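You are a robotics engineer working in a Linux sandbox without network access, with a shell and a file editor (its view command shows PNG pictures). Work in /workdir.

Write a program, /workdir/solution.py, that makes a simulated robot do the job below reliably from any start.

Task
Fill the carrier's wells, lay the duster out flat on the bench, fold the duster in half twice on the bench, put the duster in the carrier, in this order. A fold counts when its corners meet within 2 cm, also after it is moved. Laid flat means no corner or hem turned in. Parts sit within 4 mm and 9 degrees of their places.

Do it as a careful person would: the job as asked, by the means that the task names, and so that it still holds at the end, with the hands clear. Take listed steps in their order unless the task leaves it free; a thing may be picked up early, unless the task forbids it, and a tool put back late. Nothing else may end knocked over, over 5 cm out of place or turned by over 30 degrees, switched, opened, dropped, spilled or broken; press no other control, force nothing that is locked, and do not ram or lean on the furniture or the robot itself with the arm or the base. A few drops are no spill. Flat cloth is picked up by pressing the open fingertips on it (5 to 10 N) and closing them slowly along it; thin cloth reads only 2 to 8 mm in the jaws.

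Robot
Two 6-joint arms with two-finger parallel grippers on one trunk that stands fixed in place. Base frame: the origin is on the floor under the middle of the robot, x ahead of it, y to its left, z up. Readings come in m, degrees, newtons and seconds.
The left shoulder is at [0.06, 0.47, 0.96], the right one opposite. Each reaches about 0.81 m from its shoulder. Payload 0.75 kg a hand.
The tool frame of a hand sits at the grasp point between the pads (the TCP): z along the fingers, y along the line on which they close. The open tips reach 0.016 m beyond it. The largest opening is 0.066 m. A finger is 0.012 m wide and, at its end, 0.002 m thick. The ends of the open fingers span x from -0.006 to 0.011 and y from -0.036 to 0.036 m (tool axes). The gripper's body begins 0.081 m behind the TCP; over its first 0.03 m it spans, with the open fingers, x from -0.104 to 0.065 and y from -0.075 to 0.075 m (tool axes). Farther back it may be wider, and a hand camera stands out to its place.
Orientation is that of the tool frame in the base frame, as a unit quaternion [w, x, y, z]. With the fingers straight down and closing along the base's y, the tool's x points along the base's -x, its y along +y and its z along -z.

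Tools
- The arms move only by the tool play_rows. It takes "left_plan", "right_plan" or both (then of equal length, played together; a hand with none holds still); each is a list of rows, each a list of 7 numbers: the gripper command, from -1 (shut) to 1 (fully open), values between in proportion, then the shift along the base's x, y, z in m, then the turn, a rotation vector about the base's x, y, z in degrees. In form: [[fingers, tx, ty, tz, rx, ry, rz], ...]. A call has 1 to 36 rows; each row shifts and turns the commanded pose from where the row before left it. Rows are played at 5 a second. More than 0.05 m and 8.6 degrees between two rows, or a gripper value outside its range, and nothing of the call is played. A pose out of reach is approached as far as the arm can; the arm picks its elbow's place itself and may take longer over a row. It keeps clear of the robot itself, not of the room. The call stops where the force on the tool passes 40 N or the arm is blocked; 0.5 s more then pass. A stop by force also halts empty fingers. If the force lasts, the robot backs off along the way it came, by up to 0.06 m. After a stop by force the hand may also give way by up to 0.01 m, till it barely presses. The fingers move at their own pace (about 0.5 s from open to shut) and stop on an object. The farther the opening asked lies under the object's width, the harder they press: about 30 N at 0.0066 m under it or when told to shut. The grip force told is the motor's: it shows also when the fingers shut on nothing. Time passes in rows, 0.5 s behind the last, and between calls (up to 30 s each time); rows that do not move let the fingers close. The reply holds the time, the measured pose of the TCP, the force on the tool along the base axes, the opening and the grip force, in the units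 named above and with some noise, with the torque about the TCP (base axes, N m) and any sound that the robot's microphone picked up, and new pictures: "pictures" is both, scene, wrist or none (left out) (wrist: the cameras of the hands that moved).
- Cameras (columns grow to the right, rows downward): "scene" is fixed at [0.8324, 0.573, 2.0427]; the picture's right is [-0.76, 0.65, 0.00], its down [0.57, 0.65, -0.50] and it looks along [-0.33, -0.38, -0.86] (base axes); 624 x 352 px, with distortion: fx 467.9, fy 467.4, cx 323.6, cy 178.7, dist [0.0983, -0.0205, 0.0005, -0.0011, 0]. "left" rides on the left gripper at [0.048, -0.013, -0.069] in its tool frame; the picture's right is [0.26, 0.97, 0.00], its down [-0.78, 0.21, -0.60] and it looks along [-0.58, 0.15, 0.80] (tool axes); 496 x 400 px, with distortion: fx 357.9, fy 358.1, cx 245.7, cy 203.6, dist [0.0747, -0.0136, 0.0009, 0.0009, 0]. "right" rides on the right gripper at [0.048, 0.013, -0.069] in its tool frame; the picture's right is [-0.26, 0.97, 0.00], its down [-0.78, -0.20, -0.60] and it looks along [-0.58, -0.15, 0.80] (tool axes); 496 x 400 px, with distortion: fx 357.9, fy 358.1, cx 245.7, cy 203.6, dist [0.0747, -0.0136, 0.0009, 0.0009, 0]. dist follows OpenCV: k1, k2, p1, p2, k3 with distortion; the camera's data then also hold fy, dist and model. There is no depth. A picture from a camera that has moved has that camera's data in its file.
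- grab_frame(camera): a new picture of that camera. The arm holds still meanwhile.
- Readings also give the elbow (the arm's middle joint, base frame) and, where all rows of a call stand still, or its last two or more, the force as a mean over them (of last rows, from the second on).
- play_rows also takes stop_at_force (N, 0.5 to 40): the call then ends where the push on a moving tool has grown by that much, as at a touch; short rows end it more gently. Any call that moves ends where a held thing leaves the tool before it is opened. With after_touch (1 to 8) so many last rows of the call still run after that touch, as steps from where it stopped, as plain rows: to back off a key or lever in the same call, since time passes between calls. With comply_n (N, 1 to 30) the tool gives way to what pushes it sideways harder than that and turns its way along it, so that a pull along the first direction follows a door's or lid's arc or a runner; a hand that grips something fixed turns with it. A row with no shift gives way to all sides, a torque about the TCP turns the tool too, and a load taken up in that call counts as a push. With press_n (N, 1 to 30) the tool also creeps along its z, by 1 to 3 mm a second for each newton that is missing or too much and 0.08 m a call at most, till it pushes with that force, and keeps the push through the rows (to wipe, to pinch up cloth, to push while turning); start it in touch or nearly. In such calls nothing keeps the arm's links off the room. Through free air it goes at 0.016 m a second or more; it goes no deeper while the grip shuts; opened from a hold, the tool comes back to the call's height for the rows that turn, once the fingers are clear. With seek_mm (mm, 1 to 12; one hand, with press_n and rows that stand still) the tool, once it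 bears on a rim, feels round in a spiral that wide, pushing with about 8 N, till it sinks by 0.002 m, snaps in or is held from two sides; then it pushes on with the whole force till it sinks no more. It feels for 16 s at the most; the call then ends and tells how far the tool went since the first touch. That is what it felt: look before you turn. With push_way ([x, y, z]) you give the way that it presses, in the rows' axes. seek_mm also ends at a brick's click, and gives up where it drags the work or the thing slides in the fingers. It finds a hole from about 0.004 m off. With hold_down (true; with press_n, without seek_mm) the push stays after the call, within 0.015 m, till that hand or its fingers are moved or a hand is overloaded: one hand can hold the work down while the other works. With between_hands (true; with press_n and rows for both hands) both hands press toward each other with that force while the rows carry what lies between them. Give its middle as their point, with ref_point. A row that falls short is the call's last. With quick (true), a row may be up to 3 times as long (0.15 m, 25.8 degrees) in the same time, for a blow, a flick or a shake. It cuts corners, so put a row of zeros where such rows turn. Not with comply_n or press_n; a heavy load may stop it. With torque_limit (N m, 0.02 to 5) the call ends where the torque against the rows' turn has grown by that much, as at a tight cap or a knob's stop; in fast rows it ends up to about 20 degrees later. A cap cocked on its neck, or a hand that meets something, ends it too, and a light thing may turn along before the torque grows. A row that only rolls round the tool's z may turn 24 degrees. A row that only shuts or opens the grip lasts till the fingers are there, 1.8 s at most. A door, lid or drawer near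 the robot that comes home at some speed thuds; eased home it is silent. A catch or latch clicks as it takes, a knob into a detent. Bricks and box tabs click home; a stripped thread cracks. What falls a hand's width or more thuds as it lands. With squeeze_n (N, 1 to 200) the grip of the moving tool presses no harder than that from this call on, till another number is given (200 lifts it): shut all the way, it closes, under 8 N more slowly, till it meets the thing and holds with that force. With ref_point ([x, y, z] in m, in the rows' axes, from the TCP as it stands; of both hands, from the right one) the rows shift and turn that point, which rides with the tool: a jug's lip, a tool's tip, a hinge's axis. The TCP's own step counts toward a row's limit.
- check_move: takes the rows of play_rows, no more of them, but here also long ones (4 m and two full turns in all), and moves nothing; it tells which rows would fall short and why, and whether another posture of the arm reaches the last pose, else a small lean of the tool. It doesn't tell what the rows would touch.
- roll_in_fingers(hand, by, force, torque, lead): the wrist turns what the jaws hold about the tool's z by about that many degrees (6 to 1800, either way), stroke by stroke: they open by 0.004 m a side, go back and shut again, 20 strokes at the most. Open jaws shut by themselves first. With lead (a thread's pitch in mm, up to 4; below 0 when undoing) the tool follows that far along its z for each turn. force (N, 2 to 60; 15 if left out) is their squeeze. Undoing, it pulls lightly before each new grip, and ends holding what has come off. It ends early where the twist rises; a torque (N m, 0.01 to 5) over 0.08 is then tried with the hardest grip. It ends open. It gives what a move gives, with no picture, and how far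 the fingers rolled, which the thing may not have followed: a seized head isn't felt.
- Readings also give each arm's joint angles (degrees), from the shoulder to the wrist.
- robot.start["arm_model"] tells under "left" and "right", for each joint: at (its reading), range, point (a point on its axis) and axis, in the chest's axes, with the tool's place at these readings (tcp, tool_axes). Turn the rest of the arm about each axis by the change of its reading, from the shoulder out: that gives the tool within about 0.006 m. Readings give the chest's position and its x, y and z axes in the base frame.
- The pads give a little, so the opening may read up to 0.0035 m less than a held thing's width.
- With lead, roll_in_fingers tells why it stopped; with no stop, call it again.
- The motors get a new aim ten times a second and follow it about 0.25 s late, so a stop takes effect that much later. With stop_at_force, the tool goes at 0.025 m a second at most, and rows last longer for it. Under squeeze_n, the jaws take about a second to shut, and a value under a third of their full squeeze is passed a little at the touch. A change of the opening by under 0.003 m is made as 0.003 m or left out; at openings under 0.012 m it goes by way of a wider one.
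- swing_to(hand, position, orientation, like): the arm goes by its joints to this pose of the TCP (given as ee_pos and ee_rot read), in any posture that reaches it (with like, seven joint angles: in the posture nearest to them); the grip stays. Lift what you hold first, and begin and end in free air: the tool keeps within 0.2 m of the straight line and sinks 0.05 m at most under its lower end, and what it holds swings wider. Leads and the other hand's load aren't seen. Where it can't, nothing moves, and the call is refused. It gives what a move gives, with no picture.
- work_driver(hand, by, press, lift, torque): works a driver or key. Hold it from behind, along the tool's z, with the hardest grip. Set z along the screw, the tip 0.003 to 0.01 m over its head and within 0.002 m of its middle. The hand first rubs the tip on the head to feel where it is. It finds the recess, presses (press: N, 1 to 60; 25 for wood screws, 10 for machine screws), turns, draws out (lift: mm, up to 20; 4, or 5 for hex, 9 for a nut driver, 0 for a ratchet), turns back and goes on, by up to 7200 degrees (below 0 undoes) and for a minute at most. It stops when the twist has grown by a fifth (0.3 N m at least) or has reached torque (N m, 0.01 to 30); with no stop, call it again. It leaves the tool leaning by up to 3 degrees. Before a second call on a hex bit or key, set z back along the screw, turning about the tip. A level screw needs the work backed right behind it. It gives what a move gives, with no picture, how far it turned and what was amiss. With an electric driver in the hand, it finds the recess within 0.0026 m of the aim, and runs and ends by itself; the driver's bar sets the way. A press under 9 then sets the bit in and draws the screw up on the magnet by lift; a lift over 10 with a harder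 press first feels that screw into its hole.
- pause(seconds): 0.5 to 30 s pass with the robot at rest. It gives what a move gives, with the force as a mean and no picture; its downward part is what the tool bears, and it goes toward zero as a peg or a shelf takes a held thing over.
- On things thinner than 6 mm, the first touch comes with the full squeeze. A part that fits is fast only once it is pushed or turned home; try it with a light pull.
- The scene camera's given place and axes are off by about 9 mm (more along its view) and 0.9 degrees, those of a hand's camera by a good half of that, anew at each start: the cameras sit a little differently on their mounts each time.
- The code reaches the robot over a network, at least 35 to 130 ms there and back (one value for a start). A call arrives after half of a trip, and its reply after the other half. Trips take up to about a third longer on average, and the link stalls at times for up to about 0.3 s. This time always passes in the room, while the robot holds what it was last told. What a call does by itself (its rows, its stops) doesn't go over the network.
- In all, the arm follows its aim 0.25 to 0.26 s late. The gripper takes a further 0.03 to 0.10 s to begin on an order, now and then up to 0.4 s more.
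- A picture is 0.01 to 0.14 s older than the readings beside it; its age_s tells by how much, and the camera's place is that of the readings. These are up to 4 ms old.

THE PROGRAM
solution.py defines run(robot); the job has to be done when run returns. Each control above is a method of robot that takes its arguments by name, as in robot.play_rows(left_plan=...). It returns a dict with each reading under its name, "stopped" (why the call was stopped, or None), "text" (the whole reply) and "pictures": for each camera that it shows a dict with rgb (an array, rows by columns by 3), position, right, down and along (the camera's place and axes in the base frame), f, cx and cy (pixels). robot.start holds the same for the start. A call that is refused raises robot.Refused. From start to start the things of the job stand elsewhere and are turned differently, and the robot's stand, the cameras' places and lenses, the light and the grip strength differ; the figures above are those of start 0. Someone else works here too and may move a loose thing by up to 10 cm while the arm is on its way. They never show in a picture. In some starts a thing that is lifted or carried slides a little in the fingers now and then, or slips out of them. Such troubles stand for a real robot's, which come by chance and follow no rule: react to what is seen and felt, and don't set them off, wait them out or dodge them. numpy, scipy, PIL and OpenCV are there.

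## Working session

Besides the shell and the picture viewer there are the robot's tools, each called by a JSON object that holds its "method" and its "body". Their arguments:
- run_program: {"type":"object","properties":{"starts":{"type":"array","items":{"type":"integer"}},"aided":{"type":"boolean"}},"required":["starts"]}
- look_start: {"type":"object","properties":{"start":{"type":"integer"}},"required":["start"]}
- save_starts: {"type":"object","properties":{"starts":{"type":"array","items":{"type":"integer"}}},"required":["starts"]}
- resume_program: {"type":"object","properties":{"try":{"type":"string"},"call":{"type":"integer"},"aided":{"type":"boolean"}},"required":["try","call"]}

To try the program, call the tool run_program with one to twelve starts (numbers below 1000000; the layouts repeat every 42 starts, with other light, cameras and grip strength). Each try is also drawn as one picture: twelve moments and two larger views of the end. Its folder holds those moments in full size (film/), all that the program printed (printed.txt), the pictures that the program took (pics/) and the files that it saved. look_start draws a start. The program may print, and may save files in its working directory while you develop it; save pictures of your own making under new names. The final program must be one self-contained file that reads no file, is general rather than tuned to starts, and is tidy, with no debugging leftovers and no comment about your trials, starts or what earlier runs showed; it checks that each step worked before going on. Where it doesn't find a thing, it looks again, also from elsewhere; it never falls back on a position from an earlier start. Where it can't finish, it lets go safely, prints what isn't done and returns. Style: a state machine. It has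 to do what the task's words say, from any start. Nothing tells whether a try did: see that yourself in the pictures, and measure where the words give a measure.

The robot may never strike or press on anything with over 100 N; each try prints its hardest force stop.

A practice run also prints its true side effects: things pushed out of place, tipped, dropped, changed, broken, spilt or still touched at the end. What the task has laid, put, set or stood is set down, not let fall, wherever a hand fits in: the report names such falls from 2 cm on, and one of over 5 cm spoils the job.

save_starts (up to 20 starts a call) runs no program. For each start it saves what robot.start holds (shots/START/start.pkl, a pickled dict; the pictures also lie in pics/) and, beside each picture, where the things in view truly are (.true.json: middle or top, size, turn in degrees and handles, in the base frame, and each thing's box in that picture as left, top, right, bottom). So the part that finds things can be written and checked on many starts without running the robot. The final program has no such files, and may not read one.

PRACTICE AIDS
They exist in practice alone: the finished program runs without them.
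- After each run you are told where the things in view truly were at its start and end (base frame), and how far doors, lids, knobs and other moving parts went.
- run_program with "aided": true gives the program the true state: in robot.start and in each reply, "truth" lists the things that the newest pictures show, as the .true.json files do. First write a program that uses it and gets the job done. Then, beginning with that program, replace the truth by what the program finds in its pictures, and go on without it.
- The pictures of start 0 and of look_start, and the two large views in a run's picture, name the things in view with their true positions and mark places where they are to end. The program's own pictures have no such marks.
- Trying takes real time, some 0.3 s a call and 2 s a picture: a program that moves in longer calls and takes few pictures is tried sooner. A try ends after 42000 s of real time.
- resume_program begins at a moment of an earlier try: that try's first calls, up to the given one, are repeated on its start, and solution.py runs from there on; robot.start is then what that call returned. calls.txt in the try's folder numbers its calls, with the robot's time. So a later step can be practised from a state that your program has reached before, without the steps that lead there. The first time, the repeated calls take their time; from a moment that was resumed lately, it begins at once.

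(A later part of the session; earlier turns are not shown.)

View /workdir/dev/v.png

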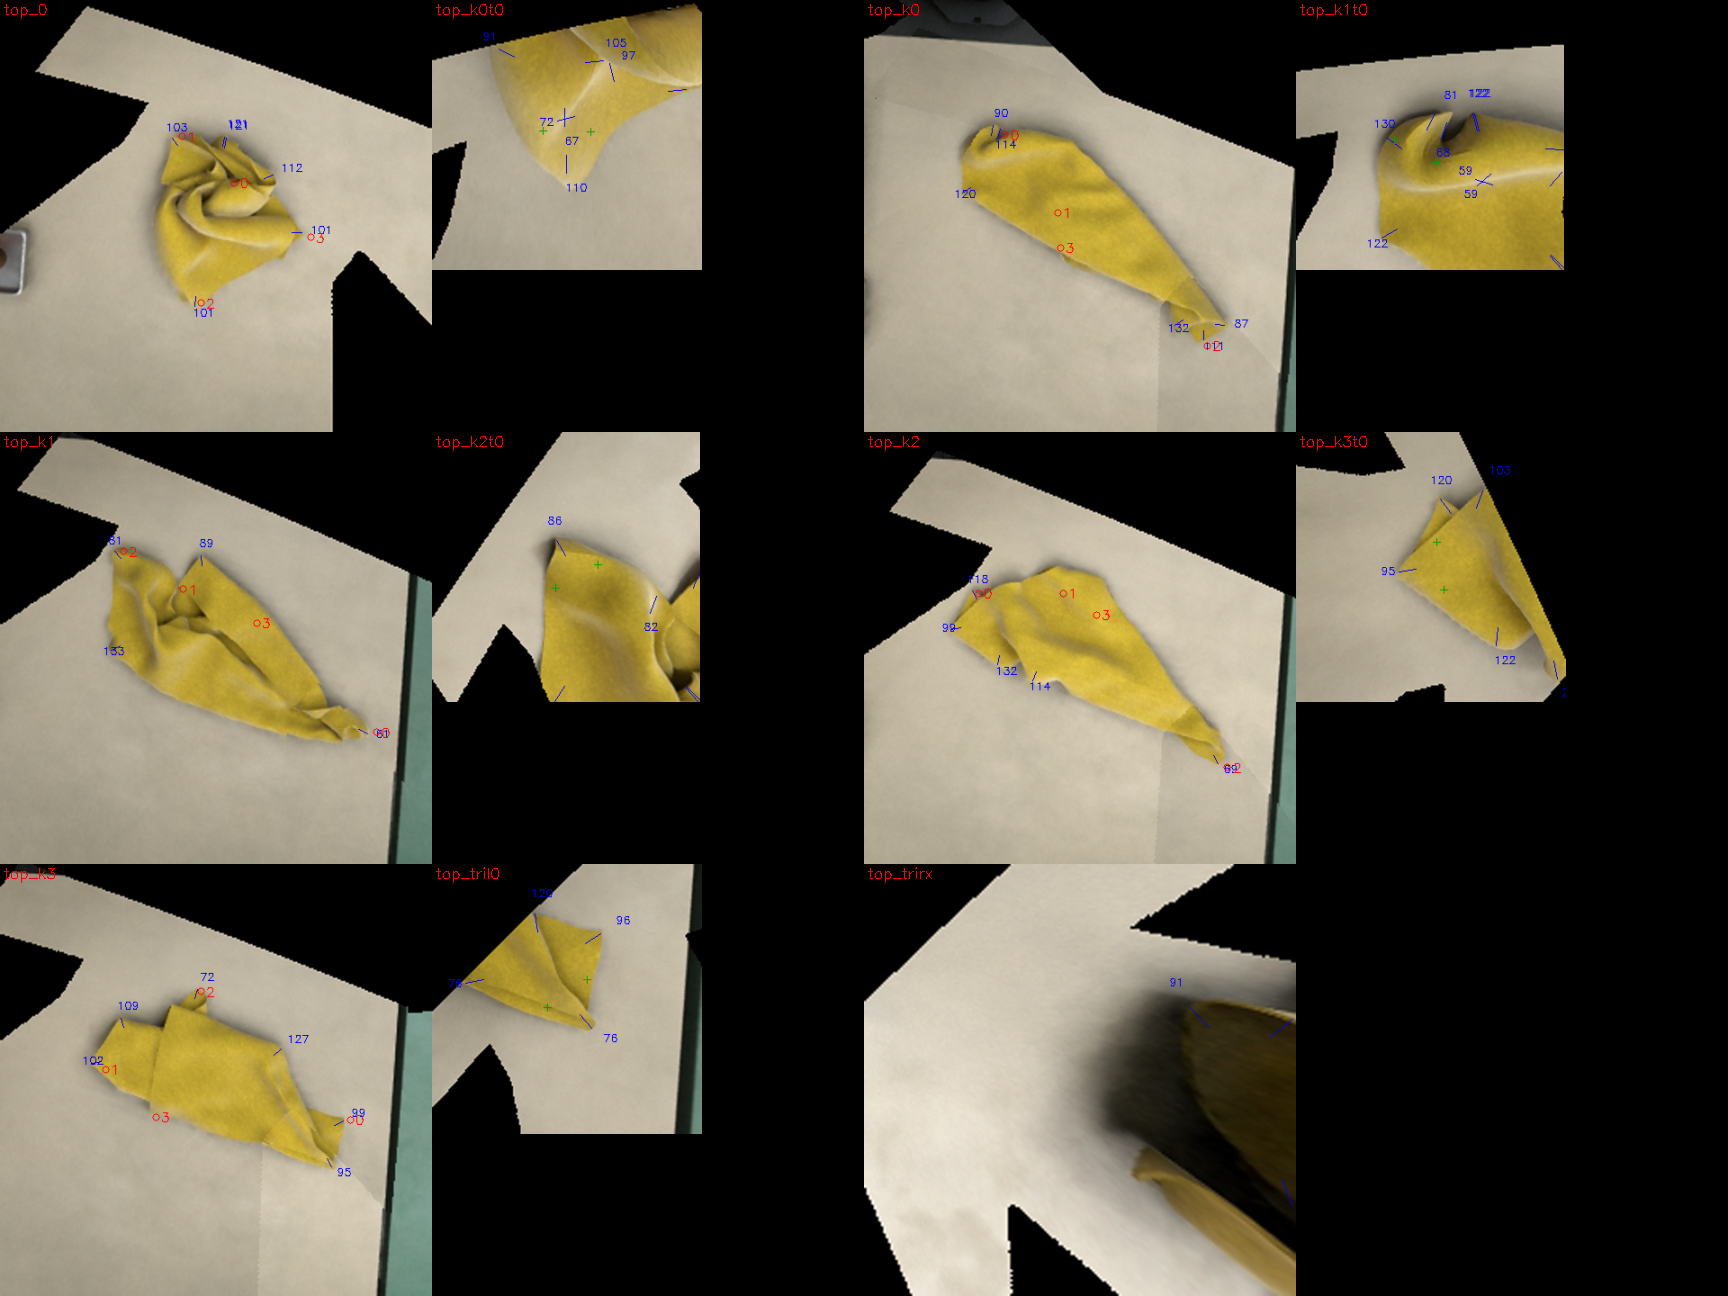

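```bash
cd /workdir; ls; ls dev ck; wc -l dev/*.py; cat dev/a_core.py
```

```text
ck
dev
pics
runs
shots
solution.py
start0
ck:
cal_1.pkl
hang1.pkl
k1.pkl
k1_1.pkl
k2.pkl
k2_1.pkl
k3.pkl
k3_1.pkl
k4.pkl
k4_1.pkl
k5_1.pkl
k6_1.pkl
kite_1.pkl

dev:
__pycache__
a_core.py
cal.pkl
cal2.pkl
d_setup.py
devutil.py
e_cloth.py
f_flat.py
geo.py
lib0.py
m0.png
m1.png
m2.png
m3.png
mont.py
mp.py
rings.py
t1.py
t10.py
t11.py
t12.py
t13.py
t14.py
t2.py
t3.py
t4.py
t5.py
t6.py
t7.py
t8.py
t9.py
tab.py
v.png
x_cloth.py
x_cloth_old.py
  651 dev/a_core.py
   74 dev/d_setup.py
   39 dev/devutil.py
  141 dev/e_cloth.py
   59 dev/f_flat.py
   28 dev/geo.py
   34 dev/lib0.py
   17 dev/mont.py
    9 dev/mp.py
   84 dev/rings.py
   10 dev/t1.py
   14 dev/t10.py
   21 dev/t11.py
    8 dev/t12.py
   23 dev/t13.py
   18 dev/t14.py
   15 dev/t2.py
   33 dev/t3.py
   49 dev/t4.py
   30 dev/t5.py
   32 dev/t6.py
   24 dev/t7.py
   53 dev/t8.py
   41 dev/t9.py
   20 dev/tab.py
   66 dev/x_cloth.py
   76 dev/x_cloth_old.py
 1669 total
import cv2
import numpy as np
from scipy import ndimage
from scipy.optimize import least_squares
from scipy.spatial.transform import Rotation

BENCH = 0.740       # height of the bench's top
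UP = np.array([0.0, 0.0, 1.0])
OPENING = 0.066     # of the fully open fingers
TIP = np.array([0.003, 0.0, 0.016])     # middle of the fingertips, in the tool frame


class Setback(Exception):
    """A step did not work out."""


# ---------------------------------------------------------------- geometry

def turn(vector):
    """Rotation matrix of a rotation vector (radians)."""
    return cv2.Rodrigues(np.asarray(vector, float))[0]


def turn_of(matrix):
    """Rotation vector (radians) of a rotation matrix."""
    return Rotation.from_matrix(matrix).as_rotvec()


def spin(degrees):
    return turn(UP * np.radians(degrees))


def pose(rotation=None, position=(0, 0, 0)):
    frame = np.eye(4)
    if rotation is not None:
        frame[:3, :3] = rotation
    frame[:3, 3] = position
    return frame


def shifted(frame, shift):
    return pose(frame[:3, :3], frame[:3, 3] + shift)


def nudged(frame, step):
    """The frame turned about its own origin by step[:3] and shifted by step[3:]."""
    return pose(turn(step[:3]) @ frame[:3, :3], frame[:3, 3] + step[3:])


def gap(frame, goal):
    """The step with which nudged() takes frame to goal."""
    return np.r_[turn_of(goal[:3, :3] @ frame[:3, :3].T), goal[:3, 3] - frame[:3, 3]]


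def apply(frame, points):
    return np.asarray(points, float) @ frame[:3, :3].T + frame[:3, 3]


def inverse(frame):
    return pose(frame[:3, :3].T, -frame[:3, :3].T @ frame[:3, 3])


def length(vector):
    return np.linalg.norm(vector, axis=-1)


def unit(vector):
    return vector / np.maximum(length(vector), 1e-12)[..., None]


def bearing(vector):
    return np.degrees(np.arctan2(vector[1], vector[0]))


def way(degrees):
    return spin(degrees)[:, 0]


def wrap(degrees, period=360):
    return (degrees + period / 2) % period - period / 2


def at_height(point, height):
    return np.array([point[0], point[1], height])


def hand(yaw, lean=0.0, toward=None):
    """Fingers down with the camera looking along yaw; then the tips lean toward a bearing."""
    axis = np.cross(way(yaw if toward is None else toward), UP)
    return turn(axis * np.radians(lean)) @ spin(yaw) @ np.diag([-1.0, 1.0, -1.0])


def holding(rotation, point, local=TIP):
    """The tool pose that brings a point of the tool to a point in the room."""
    return pose(rotation, np.asarray(point, float) - rotation @ local)


def between(first, last, count):
    step = gap(first, last)
    return [nudged(first, step * (i + 1) / count) for i in range(count)]


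def soften(errors, scale):
    """Errors whose squares make a robust cost."""
    return np.sign(errors) * np.sqrt(np.log1p((errors / scale) ** 2)) * scale


# ---------------------------------------------------------------- pictures

class View:
    """A picture with its lens and the place it was taken from."""

    def __init__(self, picture):
        self.rgb = np.asarray(picture["rgb"], np.float32)
        u, _, vt = np.linalg.svd(np.array([picture[k] for k in ("right", "down", "along")], float).T)
        self.told = self.pose = pose(u @ vt, picture["position"])
        self.focal = np.array([picture["f"], picture.get("fy", picture["f"])], float)
        self.centre = np.array([picture["cx"], picture["cy"]], float)
        self.dist = np.array(picture.get("dist", np.zeros(5)), float)
        self.size = np.array(self.rgb.shape[1::-1])
        self.clear = np.ones(self.rgb.shape[:2], bool)      # not hidden by the fingers
        self.joints = self.tool = None

    @property
    def eye(self):
        return self.pose[:3, 3]

    def pixels(self, points, camera=None):
        local = apply(inverse(self.pose if camera is None else camera), points)
        x, y = np.moveaxis(local[..., :2] / np.maximum(local[..., 2:], 1e-3), -1, 0)
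        k1, k2, p1, p2, k3 = self.dist
        r2 = np.minimum(x * x + y * y, 2.0)
        k = 1 + r2 * (k1 + r2 * (k2 + r2 * k3))
        bent = [x * k + 2 * p1 * x * y + p2 * (r2 + 2 * x * x), y * k + p1 * (r2 + 2 * y * y) + 2 * p2 * x * y]
        return np.clip(np.stack(bent, -1) * self.focal + self.centre, -1e4, 1e4)

    def rays(self, pixels):
        """Directions of pixels in the camera's frame."""
        lens = np.array([[self.focal[0], 0, self.centre[0]], [0, self.focal[1], self.centre[1]], [0, 0, 1]])
        flat = cv2.undistortPoints(np.asarray(pixels, float).reshape(-1, 1, 2), lens, self.dist).reshape(-1, 2)
        return np.c_[flat, np.ones(len(flat))]

    def on_level(self, pixels, height):
        rays = self.rays(pixels) @ self.pose[:3, :3].T
        return self.eye + rays * ((height - self.eye[2]) / np.minimum(rays[:, 2], -1e-3))[:, None]

    def sees(self, pixels):
        inside = ((pixels >= 2) & (pixels <= self.size - 3)).all(-1)
        index = np.clip(np.rint(pixels), 0, self.size - 1).astype(int)
        return inside & self.clear[index[..., 1], index[..., 0]]


def sample(image, pixels):
    return ndimage.map_coordinates(image, [pixels[..., 1], pixels[..., 0]], order=1, mode="nearest")


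def blur(image, sigma):
    return cv2.GaussianBlur(image, (0, 0), sigma)


def peaks(scores):
    """Place (fractional index) and height of each row's highest score."""
    rows, best = np.arange(len(scores)), scores[:, 1:-1].argmax(1) + 1
    a, b, c = scores[rows, best - 1], scores[rows, best], scores[rows, best + 1]
    return best + np.clip(0.5 * (a - c) / np.minimum(a - 2 * b + c, -1e-6), -1, 1), b


class Grid:
    """A level raster over the bench; rows run along x, columns along y."""

    def __init__(self, low, high, step):
        self.low, self.step = np.array(low[:2], float), step
        self.shape = tuple(np.ceil((np.array(high[:2]) - self.low) / step).astype(int))

    def points(self, height):
        cells = np.moveaxis(np.indices(self.shape), 0, -1)
        return np.concatenate([self.place(cells), np.full(self.shape + (1,), height)], -1)

    def place(self, cells):
        return self.low + np.asarray(cells) * self.step

    def cells(self, points):
        return (np.asarray(points)[..., :2] - self.low) / self.step

    def unwarp(self, view, image, height):
        """The image as seen from straight above, and where the view covers it."""
        pixels = view.pixels(self.points(height)).astype(np.float32)
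        flat = cv2.remap(image, pixels[..., 0], pixels[..., 1], cv2.INTER_LINEAR, borderMode=cv2.BORDER_REPLICATE)
        return flat, view.sees(pixels)


# ---------------------------------------------------------------- the fingers in a hand's picture

def finger_corners(width):
    """Near and far corner of each fingertip, in the tool frame."""
    return np.array([[x, side * width / 2, 0.016] for side in (1, -1) for x in (0.0089, -0.0016)])


def finger_edges(width):
    """For each finger its near side, its end and its far side, as (from, to) in the tool frame."""
    corners, edges = finger_corners(width).reshape(2, 2, 3), []
    for side, (near, far) in zip((1, -1), corners):
        edges += [(near, near + 0.024 * np.array([0.222, 0.37 * side, -1])), (near, far),
                  (far, far + 0.03 * np.array([-0.313, 0.075 * side, -1]))]
    return np.array(edges)


def hide_fingers(view, width):
    hidden = np.zeros(view.clear.shape, np.uint8)
    camera = inverse(view.tool) @ view.pose
    for near, _, far in finger_edges(width).reshape(2, 3, 2, 3):
        tips, sides = view.pixels(np.array([near, far]), camera).transpose(1, 0, 2)
        ends = tips + 900 * unit(sides - tips)
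        outline = np.array([ends[0], tips[0], tips[1], ends[1]]).astype(np.int32)
        cv2.fillPoly(hidden, [outline], 1)
    view.clear = cv2.dilate(hidden, np.ones((7, 7), np.uint8)) == 0


def find_fingertips(view, mount, width):
    """Rays to the four corners of the fingertips, or None where the background hides them."""
    light = blur(view.rgb.mean(2), 0.8)
    edges = finger_edges(width)
    points = edges[:, :1] + np.linspace(0.12, 0.88, 12)[None, :, None] * (edges[:, 1:] - edges[:, :1])

    def outline(step):
        pixels = view.pixels(points, nudged(mount, step))
        normals = unit(pixels[:, -1] - pixels[:, 0])[:, ::-1] * [1, -1]
        inside = pixels.reshape(2, -1, 2).mean(1).repeat(3, 0)
        normals *= np.sign(((pixels.mean(1) - inside) * normals).sum(1))[:, None]
        return pixels.reshape(-1, 2), normals.repeat(12, 0)

    step = np.zeros(6)
    for span in (45, 25, 12, 6, 4):
        pixels, normals = outline(step)
        offsets = np.arange(-span - 1, span + 1.01, 0.5)
        values = sample(light, pixels[:, None] + offsets[None, :, None] * normals[:, None])
        index, rise = peaks(values[:, 4:] - values[:, :-4])
        found, good = pixels + (index * 0.5 - span)[:, None] * normals, rise > 12

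        def misfit(trial):
            guess, across = outline(trial)
            errors = ((guess - found) * across).sum(1) * good
            return np.r_[soften(errors, span / 5) / 0.5, trial[:3] / 0.015, trial[3:] / 0.006]
        step = least_squares(misfit, step, method="lm").x
    lines = []
    for edge, usable in zip(found.reshape(6, 12, 2), good.reshape(6, 12)):
        if usable.sum() < 8:
            return None
        rays = view.rays(edge[usable])
        dx, dy, x, y = cv2.fitLine(np.float32(rays[:, :2] * 400), cv2.DIST_HUBER, 0.3, 1e-3, 1e-3).ravel()
        lines.append(np.array([-dy, dx, (dy * x - dx * y) / 400]))
        if np.median(abs(rays @ lines[-1])) > 0.001:
            return None
    rays = np.array([np.cross(lines[i], lines[i + 1]) for i in (0, 1, 3, 4)])
    rays /= rays[:, 2:]
    fitted = apply(inverse(nudged(mount, step)), finger_corners(width))
    return rays if abs(fitted / fitted[:, 2:] - rays).max() < 0.007 else None


# ---------------------------------------------------------------- the carrier

DECK = 0.025        # height of the wells' deck over the bench
FLOOR = 0.004       # of the wells' and the compartment's floor
WELLS = {           # in the carrier's frame: middle, half sizes of the painted ring, weights of its colour
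    "screen spray": ((0.073, -0.079), (0.0211, 0), (0.2, 0.2, 0.2)),
    "contact cleaner": ((0.073, -0.1414), (0.0238, 0), (1, -0.5, -0.5)),
    "dusting brush": ((0.004, -0.079), (0.0172, 0), (1, 0, -1)),
    "heat paste": ((0.004, -0.1414), (0.0273, 0), (-1, 0, 1)),
    "solder dispenser": ((-0.065, -0.079), (0.0148, 0), (-0.6, 1, -0.4)),
    "fuse pack": ((-0.065, -0.1414), (0.0136, 0.0234), (0.5, 0, -0.5)),
}
WELLS_MIDDLE = np.array([0.004, -0.110, DECK])
COMPARTMENT = np.array([0.0, 0.065, FLOOR])


def carrier_at(x, y, yaw):
    return pose(turn(UP * yaw), (x, y, BENCH))


def well_ring(name):
    """Points along a well's ring and their outward normals, in the carrier's frame."""
    middle, (a, b), _ = WELLS[name]
    if b:
        long, short = np.linspace(-0.8, 0.8, 12), np.linspace(-0.7, 0.7, 8)
        points = np.r_[np.c_[np.full(12, a), long * b], np.c_[short * a, np.full(8, b)]]
        normals = np.r_[np.tile([1.0, 0], (12, 1)), np.tile([0, 1.0], (8, 1))]
        points, normals = np.r_[points, -points], np.r_[normals, -normals]
    else:
        angles = np.arange(40) * np.pi / 20
        normals = np.c_[np.cos(angles), np.sin(angles)]
        points = a * normals
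    return np.c_[points + middle, np.full(40, DECK)], np.c_[normals, np.zeros(40)]


def ring_colour(view, name):
    return view.rgb @ np.float32(WELLS[name][2])


def search_carrier(view, low, high, yaws):
    """The carrier's frame, as it seems in this view, where the pattern of the rings fits best."""
    grid = Grid(low, high, 0.002)
    ridges = {}
    for name in WELLS:
        flat, seen = grid.unwarp(view, ring_colour(view, name), BENCH + DECK)
        ridge = blur(flat, 0.8) - blur(flat, 2.0)
        ridges[name] = np.clip(ridge, -2.5, 2.5) * seen
    best, found = -np.inf, None
    for scale in (0.9, 0.95, 1.0, 1.05, 1.1):
        def response(name, yaw):
            kernel = np.zeros((37, 37), np.float32)
            ring = (well_ring(name)[0] - [*WELLS[name][0], DECK]) @ spin(yaw).T * scale / grid.step
            np.add.at(kernel, tuple(np.rint(ring[:, :2] + 18).astype(int).T), 1 / len(ring))
            return cv2.filter2D(ridges[name], -1, kernel, borderType=cv2.BORDER_CONSTANT)
        discs = {name: cv2.dilate(response(name, 0), np.ones((3, 3))) for name in WELLS if not WELLS[name][1][1]}
        for yaw in yaws:
            total = 0
            for name, (middle, _, _) in WELLS.items():
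                scores = discs[name] if name in discs else cv2.dilate(response(name, yaw), np.ones((3, 3)))
                offset = spin(yaw)[:2, :2] @ (middle - WELLS_MIDDLE[:2]) * scale / grid.step
                total = total + cv2.warpAffine(scores, np.float32([[1, 0, -offset[1]], [0, 1, -offset[0]]]),
                                               scores.shape[::-1])
            total = blur(total, 1.0)
            if total.max() > best:
                best, found = total.max(), (scale, yaw, np.unravel_index(total.argmax(), total.shape))
    scale, yaw, cell = found
    middle = view.eye + (at_height(grid.place(cell), BENCH + DECK) - view.eye) / scale
    return holding(spin(yaw), middle, WELLS_MIDDLE), best


def fit_rings(view, carrier, spans=(0.008, 0.004, 0.002, 0.0015), trust=(0.1, 0.05)):
    """The camera's pose in the carrier's frame, its weight matrix and how many ring points agree."""
    prior = camera = inverse(carrier) @ view.pose
    colours = {name: blur(ring_colour(view, name), 0.8) for name in WELLS}
    fine, side = 0.00025, 12
    for span in spans:
        marks, normals, rays = [], [], []
        offsets = np.arange(-span - side * fine, span + (side + 0.5) * fine, fine)
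        for name in WELLS:
            points, outward = well_ring(name)
            pixels = view.pixels(points[:, None] + offsets[None, :, None] * outward[:, None], camera)
            values = ndimage.uniform_filter1d(sample(colours[name], pixels), 5, axis=1)
< truncated lines 429-432 >
...4, 0.35 * np.percentile(height, 80)))
            if good.any():
                marks.append(points[good])
                normals.append(outward[good])
                rays.append(view.rays(view.pixels(points + (index * fine - span)[:, None] * outward, camera)[good]))
        if sum(map(len, marks)) < 30:
            return None, None, 0
        marks, normals, rays = np.vstack(marks), np.vstack(normals), np.vstack(rays)

        def errors(step):
            trial = nudged(camera, step)
            sight = rays @ trial[:3, :3].T
            run = (DECK - trial[2, 3]) / sight[:, 2]
            return ((trial[:3, 3] + sight * run[:, None] - marks) * normals).sum(1) / run * view.focal[0]

        def misfit(step):
            return np.r_[soften(errors(step), span * 300) / 0.25, gap(prior, nudged(camera, step)) / np.repeat(trust, 3)]
        fit = least_squares(misfit, np.zeros(6), method="lm")
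        agreeing = int((abs(errors(fit.x)) < 0.7).sum())
        camera = nudged(camera, fit.x)
    spread = np.linalg.inv(fit.jac.T @ fit.jac) + np.diag(np.repeat([0.002, 0.0005], 3) ** 2)
    return camera, np.linalg.cholesky(np.linalg.inv(spread)).T, agreeing


# ---------------------------------------------------------------- the arms

class Arm:
    """One arm: its kinematics, the errors of its readings and the slack in its joints."""

    JOINTS = [0, 1, 3, 4, 5, 6]
    # Unknowns: joint offsets, base shift, camera mount (turn, shift), joint gains.
    SPREAD = np.r_[np.radians([1, 1, 1, 3, 3, 3]), 0.008, 0.008, 0.004, [0.008] * 3, [0.005] * 3, [0.01] * 6]
    TYPICAL = np.radians([0, 10, 95, 0, 70, 0])

    def __init__(self, side, start):
        self.side = side
        model = start["arm_model"][side]
        chest = pose(np.array(start["chest axes"], float).T, start["chest position"])
        self.zero = np.radians(model["at"])[self.JOINTS]
        self.limits = np.radians(model["range"])[self.JOINTS]
        self.axes = unit(np.array(model["axis"])[self.JOINTS] @ chest[:3, :3].T)
        self.pivots = apply(chest, np.array(model["point"])[self.JOINTS])
        u, _, vt = np.linalg.svd(np.array(model["tool_axes"]).T)
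        self.rest = chest @ pose(u @ vt, model["tcp"])
        self.shoulder = self.pivots[1]
        self.span = length(self.pivots[2] - self.pivots[1]) + length(self.pivots[4] - self.pivots[2])
        self.wrist = apply(inverse(self.rest), self.pivots[4])
        self.errors = np.zeros(len(self.SPREAD))
        self.slack = np.zeros(6)
        self.grip = 1.0
        self.read(start)
        self.mount = inverse(self.chain(self.joints)[0]) @ View(start["pictures"][side]).told

    def read(self, reply):
        w, x, y, z = reply[self.side + "_ee_rot"]
        told = pose(Rotation.from_quat([x, y, z, w]).as_matrix(), reply[self.side + "_ee_pos"])
        self.joints = self.solve(told, np.radians(reply[self.side + "_joint angles"])[self.JOINTS])
        self.width = reply[self.side + "_gripper_width"]
        self.force = np.array(reply.get(self.side + "_mean force", reply[self.side + "_ft_force"]))

    def chain(self, joints):
        """The tool's pose at these joint angles, and its Jacobian."""
        frame, axes, pivots = np.eye(4), np.empty((6, 3)), np.empty((6, 3))
        for i in range(6):
            axes[i], pivots[i] = frame[:3, :3] @ self.axes[i], apply(frame, self.pivots[i])
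            rotation = turn(self.axes[i] * (joints[i] - self.zero[i]))
            frame = frame @ pose(rotation, self.pivots[i] - rotation @ self.pivots[i])
        tool = frame @ self.rest
        return tool, np.c_[axes, np.cross(axes, tool[:3, 3] - pivots)].T

    def solve(self, tool, joints):
        for _ in range(25):
            frame, jacobian = self.chain(joints)
            miss = gap(frame, tool)
            if abs(miss).max() < 1e-5:
                break
            step = np.linalg.solve(jacobian.T @ jacobian + 1e-5 * np.eye(6), jacobian.T @ miss)
            joints = joints + step * min(1.0, 0.4 / abs(step).max())
        return joints

    def true_joints(self, joints, errors):
        return joints + errors[:6] + errors[15:] * (joints - self.TYPICAL)

    def tool_at(self, joints, errors=None):
        """Where the tool truly is when the joints read so."""
        errors = self.errors if errors is None else errors
        return shifted(self.chain(self.true_joints(joints, errors))[0], errors[6:9])

    def joints_for(self, tool, near):
        offsets, gains = self.errors[:6], self.errors[15:]
        joints = self.solve(shifted(tool, -self.errors[6:9]), self.true_joints(near, self.errors))
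        return (joints - offsets + gains * self.TYPICAL) / (1 + gains)

    @property
    def tool(self):
        return self.tool_at(self.joints)

    @property
    def tip(self):
        return apply(self.tool, TIP)

    def camera_at(self, view, errors=None):
        errors = self.errors if errors is None else errors
        mount = inverse(self.chain(view.joints)[0]) @ view.told
        return self.tool_at(view.joints, errors) @ nudged(mount, errors[9:15])

    def toward(self, point):
        return bearing(np.asarray(point)[:2] - self.shoulder[:2])

    def stretch(self, tool):
        """How much of its length the arm needs for this pose."""
        return length(apply(tool, self.wrist) - self.errors[6:9] - self.shoulder) / self.span

    def allows(self, joints):
        """Within the joints' ranges, and with the wrist well away from lying straight."""
        margin = np.radians(3)
        return bool((joints > self.limits[:, 0] + margin).all() and (joints < self.limits[:, 1] - margin).all()
                    and abs(joints[3]) < np.radians(90) and joints[4] > np.radians(12))

    def posture(self, tool):
        """The joint readings for a pose, or None if it is out of reach."""
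        if not 0.33 < self.stretch(tool) < 0.975:
            return None
        heading = self.toward(apply(tool, self.wrist)) * self.axes[0][2]
        roll = wrap(self.toward(tool[:3, 3]) - bearing(tool[:3, 1]) + 90) * self.axes[0][2]
        joints = self.joints_for(tool, self.TYPICAL + np.radians([heading, 0, 0, 0, 0, roll]))
        return joints if abs(gap(self.tool_at(joints), tool)).max() < 1e-3 and self.allows(joints) else None

    def reaches(self, tool):
        return self.posture(tool) is not None

    def route(self, first, goal):
        """Poses along the way to a goal: a straight line if the joints can follow it, else by the joints."""
        last = self.posture(goal)
        line, joints = between(self.tool_at(first), goal, 12), [first]
        for tool in line:
            joints.append(self.joints_for(tool, joints[-1]))
        straight = (all(map(self.allows, joints[2:])) and max(map(self.stretch, line)) < 0.985
                    and abs(np.diff(joints, axis=0)).max() < 0.5)
        if last is None or straight and abs(joints[-1] - last).max() < 0.01:
            return np.array(joints)
        return np.linspace(first, last, 13)

    def aiming(self, rotation, point, distance, spot=(0.0, -0.1)):
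        """The tool pose that shows a point, at this distance, between the fingers."""
        mount = nudged(self.mount, self.errors[9:15])
        return holding(rotation, point, apply(mount, distance * unit(np.array([*spot, 1.0]))))

    def friction(self):
        """By how much each joint trails its command; the shoulder's share grows with the reach."""
        reach = length(self.tip[:2] - self.shoulder[:2])
        return np.radians([0.18, 0.25 + 1.15 * reach, 0.4, 0.2, 0.25, 0.2])

    def rows(self, tools, grips):
        """Rows that take the tool through these true poses, allowing for the joints' friction."""
        joints, slack, friction = self.joints, self.slack, self.friction()
        command, rows = self.chain(joints + slack)[0], []
        for tool, grip in zip(tools, grips):
            if tool is not None:
                goal = self.joints_for(tool, joints)
                urge = np.clip((goal - joints) / np.radians(0.08), -1, 1)
                slack = slack + abs(urge) ** 2 * (np.sign(urge) * friction - slack)
                joints = goal
            step = gap(command, self.chain(joints + slack)[0])
            step /= max(1.0, length(step[:3]) / np.radians(8.5), length(step[3:]) / 0.049)
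            command = nudged(command, step)
            rows.append([float(v) for v in (grip, *step[3:], *np.degrees(step[:3]))])
        return rows, (self.joints, joints + slack, slack)

    def catch_up(self, before, aim, slack):
        """After a move: a joint that was dragged along trails by its friction, the others by what is left."""
        friction = self.friction()
        dragged = (self.joints - before) * np.sign(slack) > np.radians(0.15)
        self.slack = np.clip(np.where(dragged, slack, aim - self.joints), -friction, friction)


class Rig:
    """Both arms and the cameras, in true coordinates."""

    def __init__(self, robot):
        self.robot = robot
        self.left, self.right = Arm("left", robot.start), Arm("right", robot.start)
        self.arms = [self.left, self.right]
        self.reply = robot.start

    def other(self, arm):
        return self.left if arm is self.right else self.right

    def take(self, reply):
        self.reply = reply
        for arm in self.arms:
            arm.read(reply)

    def play(self, paths, grips=None, **options):
        """Play poses (None: stand still) row by row. Returns why it was stopped, or None."""
        count = max(map(len, paths.values()))
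        for first in range(0, count, 36):
            plans, aims = {}, {}
            for arm, path in paths.items():
                tools = (list(path) + [None] * count)[:count][first:first + 36]
                orders = np.broadcast_to((grips or {}).get(arm, arm.grip), count)[first:first + 36]
                plans[arm.side + "_plan"], aims[arm] = arm.rows(tools, orders)
                arm.grip = float(orders[-1])
            self.take(self.robot.play_rows(**plans, **options))
            for arm, aim in aims.items():
                arm.catch_up(*aim)
                if "measured one" in (self.reply["stopped"] or ""):
                    arm.slack = np.zeros(6)
            if self.reply["stopped"] or "out of reach" in self.reply["text"]:
                return self.reply["stopped"] or "out of reach"
        return None

    def move(self, goals, speed=0.15, **options):
        """Take each arm along straight lines through its poses, all in step."""
        goals = {arm: way_ if isinstance(way_, list) else [way_] for arm, way_ in goals.items()}
        paths, joints = {arm: [] for arm in goals}, {arm: arm.joints for arm in goals}
        for leg in zip(*goals.values()):
            routes = {arm: arm.route(joints[arm], goal) for arm, goal in zip(goals, leg)}
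            count = 1
            for arm, route in routes.items():
                tools = [arm.tool_at(j) for j in route]
                steps = np.array([gap(a, b) for a, b in zip(tools, tools[1:])])
                need = np.maximum(length(steps[:, 3:]) / min(speed / 5, 0.042), length(steps[:, :3]) / np.radians(7))
                count = max(count, int(np.ceil(need.max() * len(need))))
            for arm, route in routes.items():
                shares = np.arange(1, count + 1) / count * (len(route) - 1)
                along = np.array([np.interp(shares, np.arange(len(route)), column) for column in route.T]).T
                paths[arm] += [arm.tool_at(j) for j in along]
                joints[arm] = route[-1]
        return self.play(paths, **options)

    def settle(self, goals, within=0.001, tries=5):
        """Correct what friction and sag have left."""
        for _ in range(tries):
            misses = [gap(arm.tool, goal) for arm, goal in goals.items()]
            if all(length(m[3:]) < within and length(m[:3]) < within * 8 for m in misses):
                return
            if self.play({arm: [goal, None] for arm, goal in goals.items()}):
                return

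    def set_grip(self, arm, width, **options):
        self.play({arm: [None] * 3}, {arm: np.clip(2 * width / OPENING - 1, -1, 1)}, **options)

    def look(self, arm):
        reply = self.robot.play_rows(**{arm.side + "_plan": [[arm.grip, 0, 0, 0, 0, 0, 0]]}, pictures="wrist")
        self.take(reply)
        view = View(reply["pictures"][arm.side])
        view.joints, view.tool = arm.joints, arm.tool
        view.pose = arm.camera_at(view)
        hide_fingers(view, arm.width)
        return view

    def look_scene(self):
        return View(self.robot.grab_frame(camera="scene")["pictures"]["scene"])


class Calibration:
    """Finds the errors of the arms' readings, and the carrier, from views of its rings."""

    def __init__(self, rig):
        self.rig = rig
        self.sightings, self.fingertips = [], {}
        self.place = None       # x, y and yaw of the carrier

    @property
    def carrier(self):
        return carrier_at(*self.place)

    def add_fingertips(self, arm, view):
        rays = find_fingertips(view, arm.mount, arm.width)
        if rays is not None:
            self.fingertips[arm] = (rays, arm.width)
            self.solve()
        return rays is not None

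    def add_rings(self, arm, view, low, high, yaws):
        seeming, _ = search_carrier(view, low, high, yaws)
        camera, weight, agreeing = fit_rings(view, seeming)
        if agreeing < 100 or length(turn_of((view.pose @ inverse(camera))[:3, :3])[:2]) > np.radians(12):
            return False
        if self.place is None:
            seeming = view.pose @ inverse(camera)
            self.place = np.array([*seeming[:2, 3], np.radians(bearing(seeming[:3, 0]))])
        self.sightings.append((arm, view, camera, weight))
        self.solve()
        return True

    def solve(self):
        arms, count = self.rig.arms, len(Arm.SPREAD)
        before = np.zeros(3) if self.place is None else self.place

        def misfit(unknowns):
            errors = dict(zip(arms, unknowns[3:].reshape(2, count)))
            into = inverse(carrier_at(*unknowns[:3]))
            terms = [unknowns[:3] - before] + [errors[arm] / Arm.SPREAD for arm in arms]
            for arm, view, camera, weight in self.sightings:
                terms.append(soften(weight @ gap(camera, into @ arm.camera_at(view, errors[arm])), 4))
            for arm, (rays, width) in self.fingertips.items():
                corners = apply(inverse(nudged(arm.mount, errors[arm][9:15])), finger_corners(width))
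                terms.append(((corners / corners[:, 2:] - rays)[:, :2] / 0.002).ravel())
            return np.concatenate(terms)
        fit = least_squares(misfit, np.r_[before, arms[0].errors, arms[1].errors], method="lm", xtol=1e-4, ftol=1e-4)
        for arm, errors in zip(arms, fit.x[3:].reshape(2, count)):
            arm.errors = errors
        if self.place is not None:
            self.place = fit.x[:3]
        self.misfit = fit.fun
```

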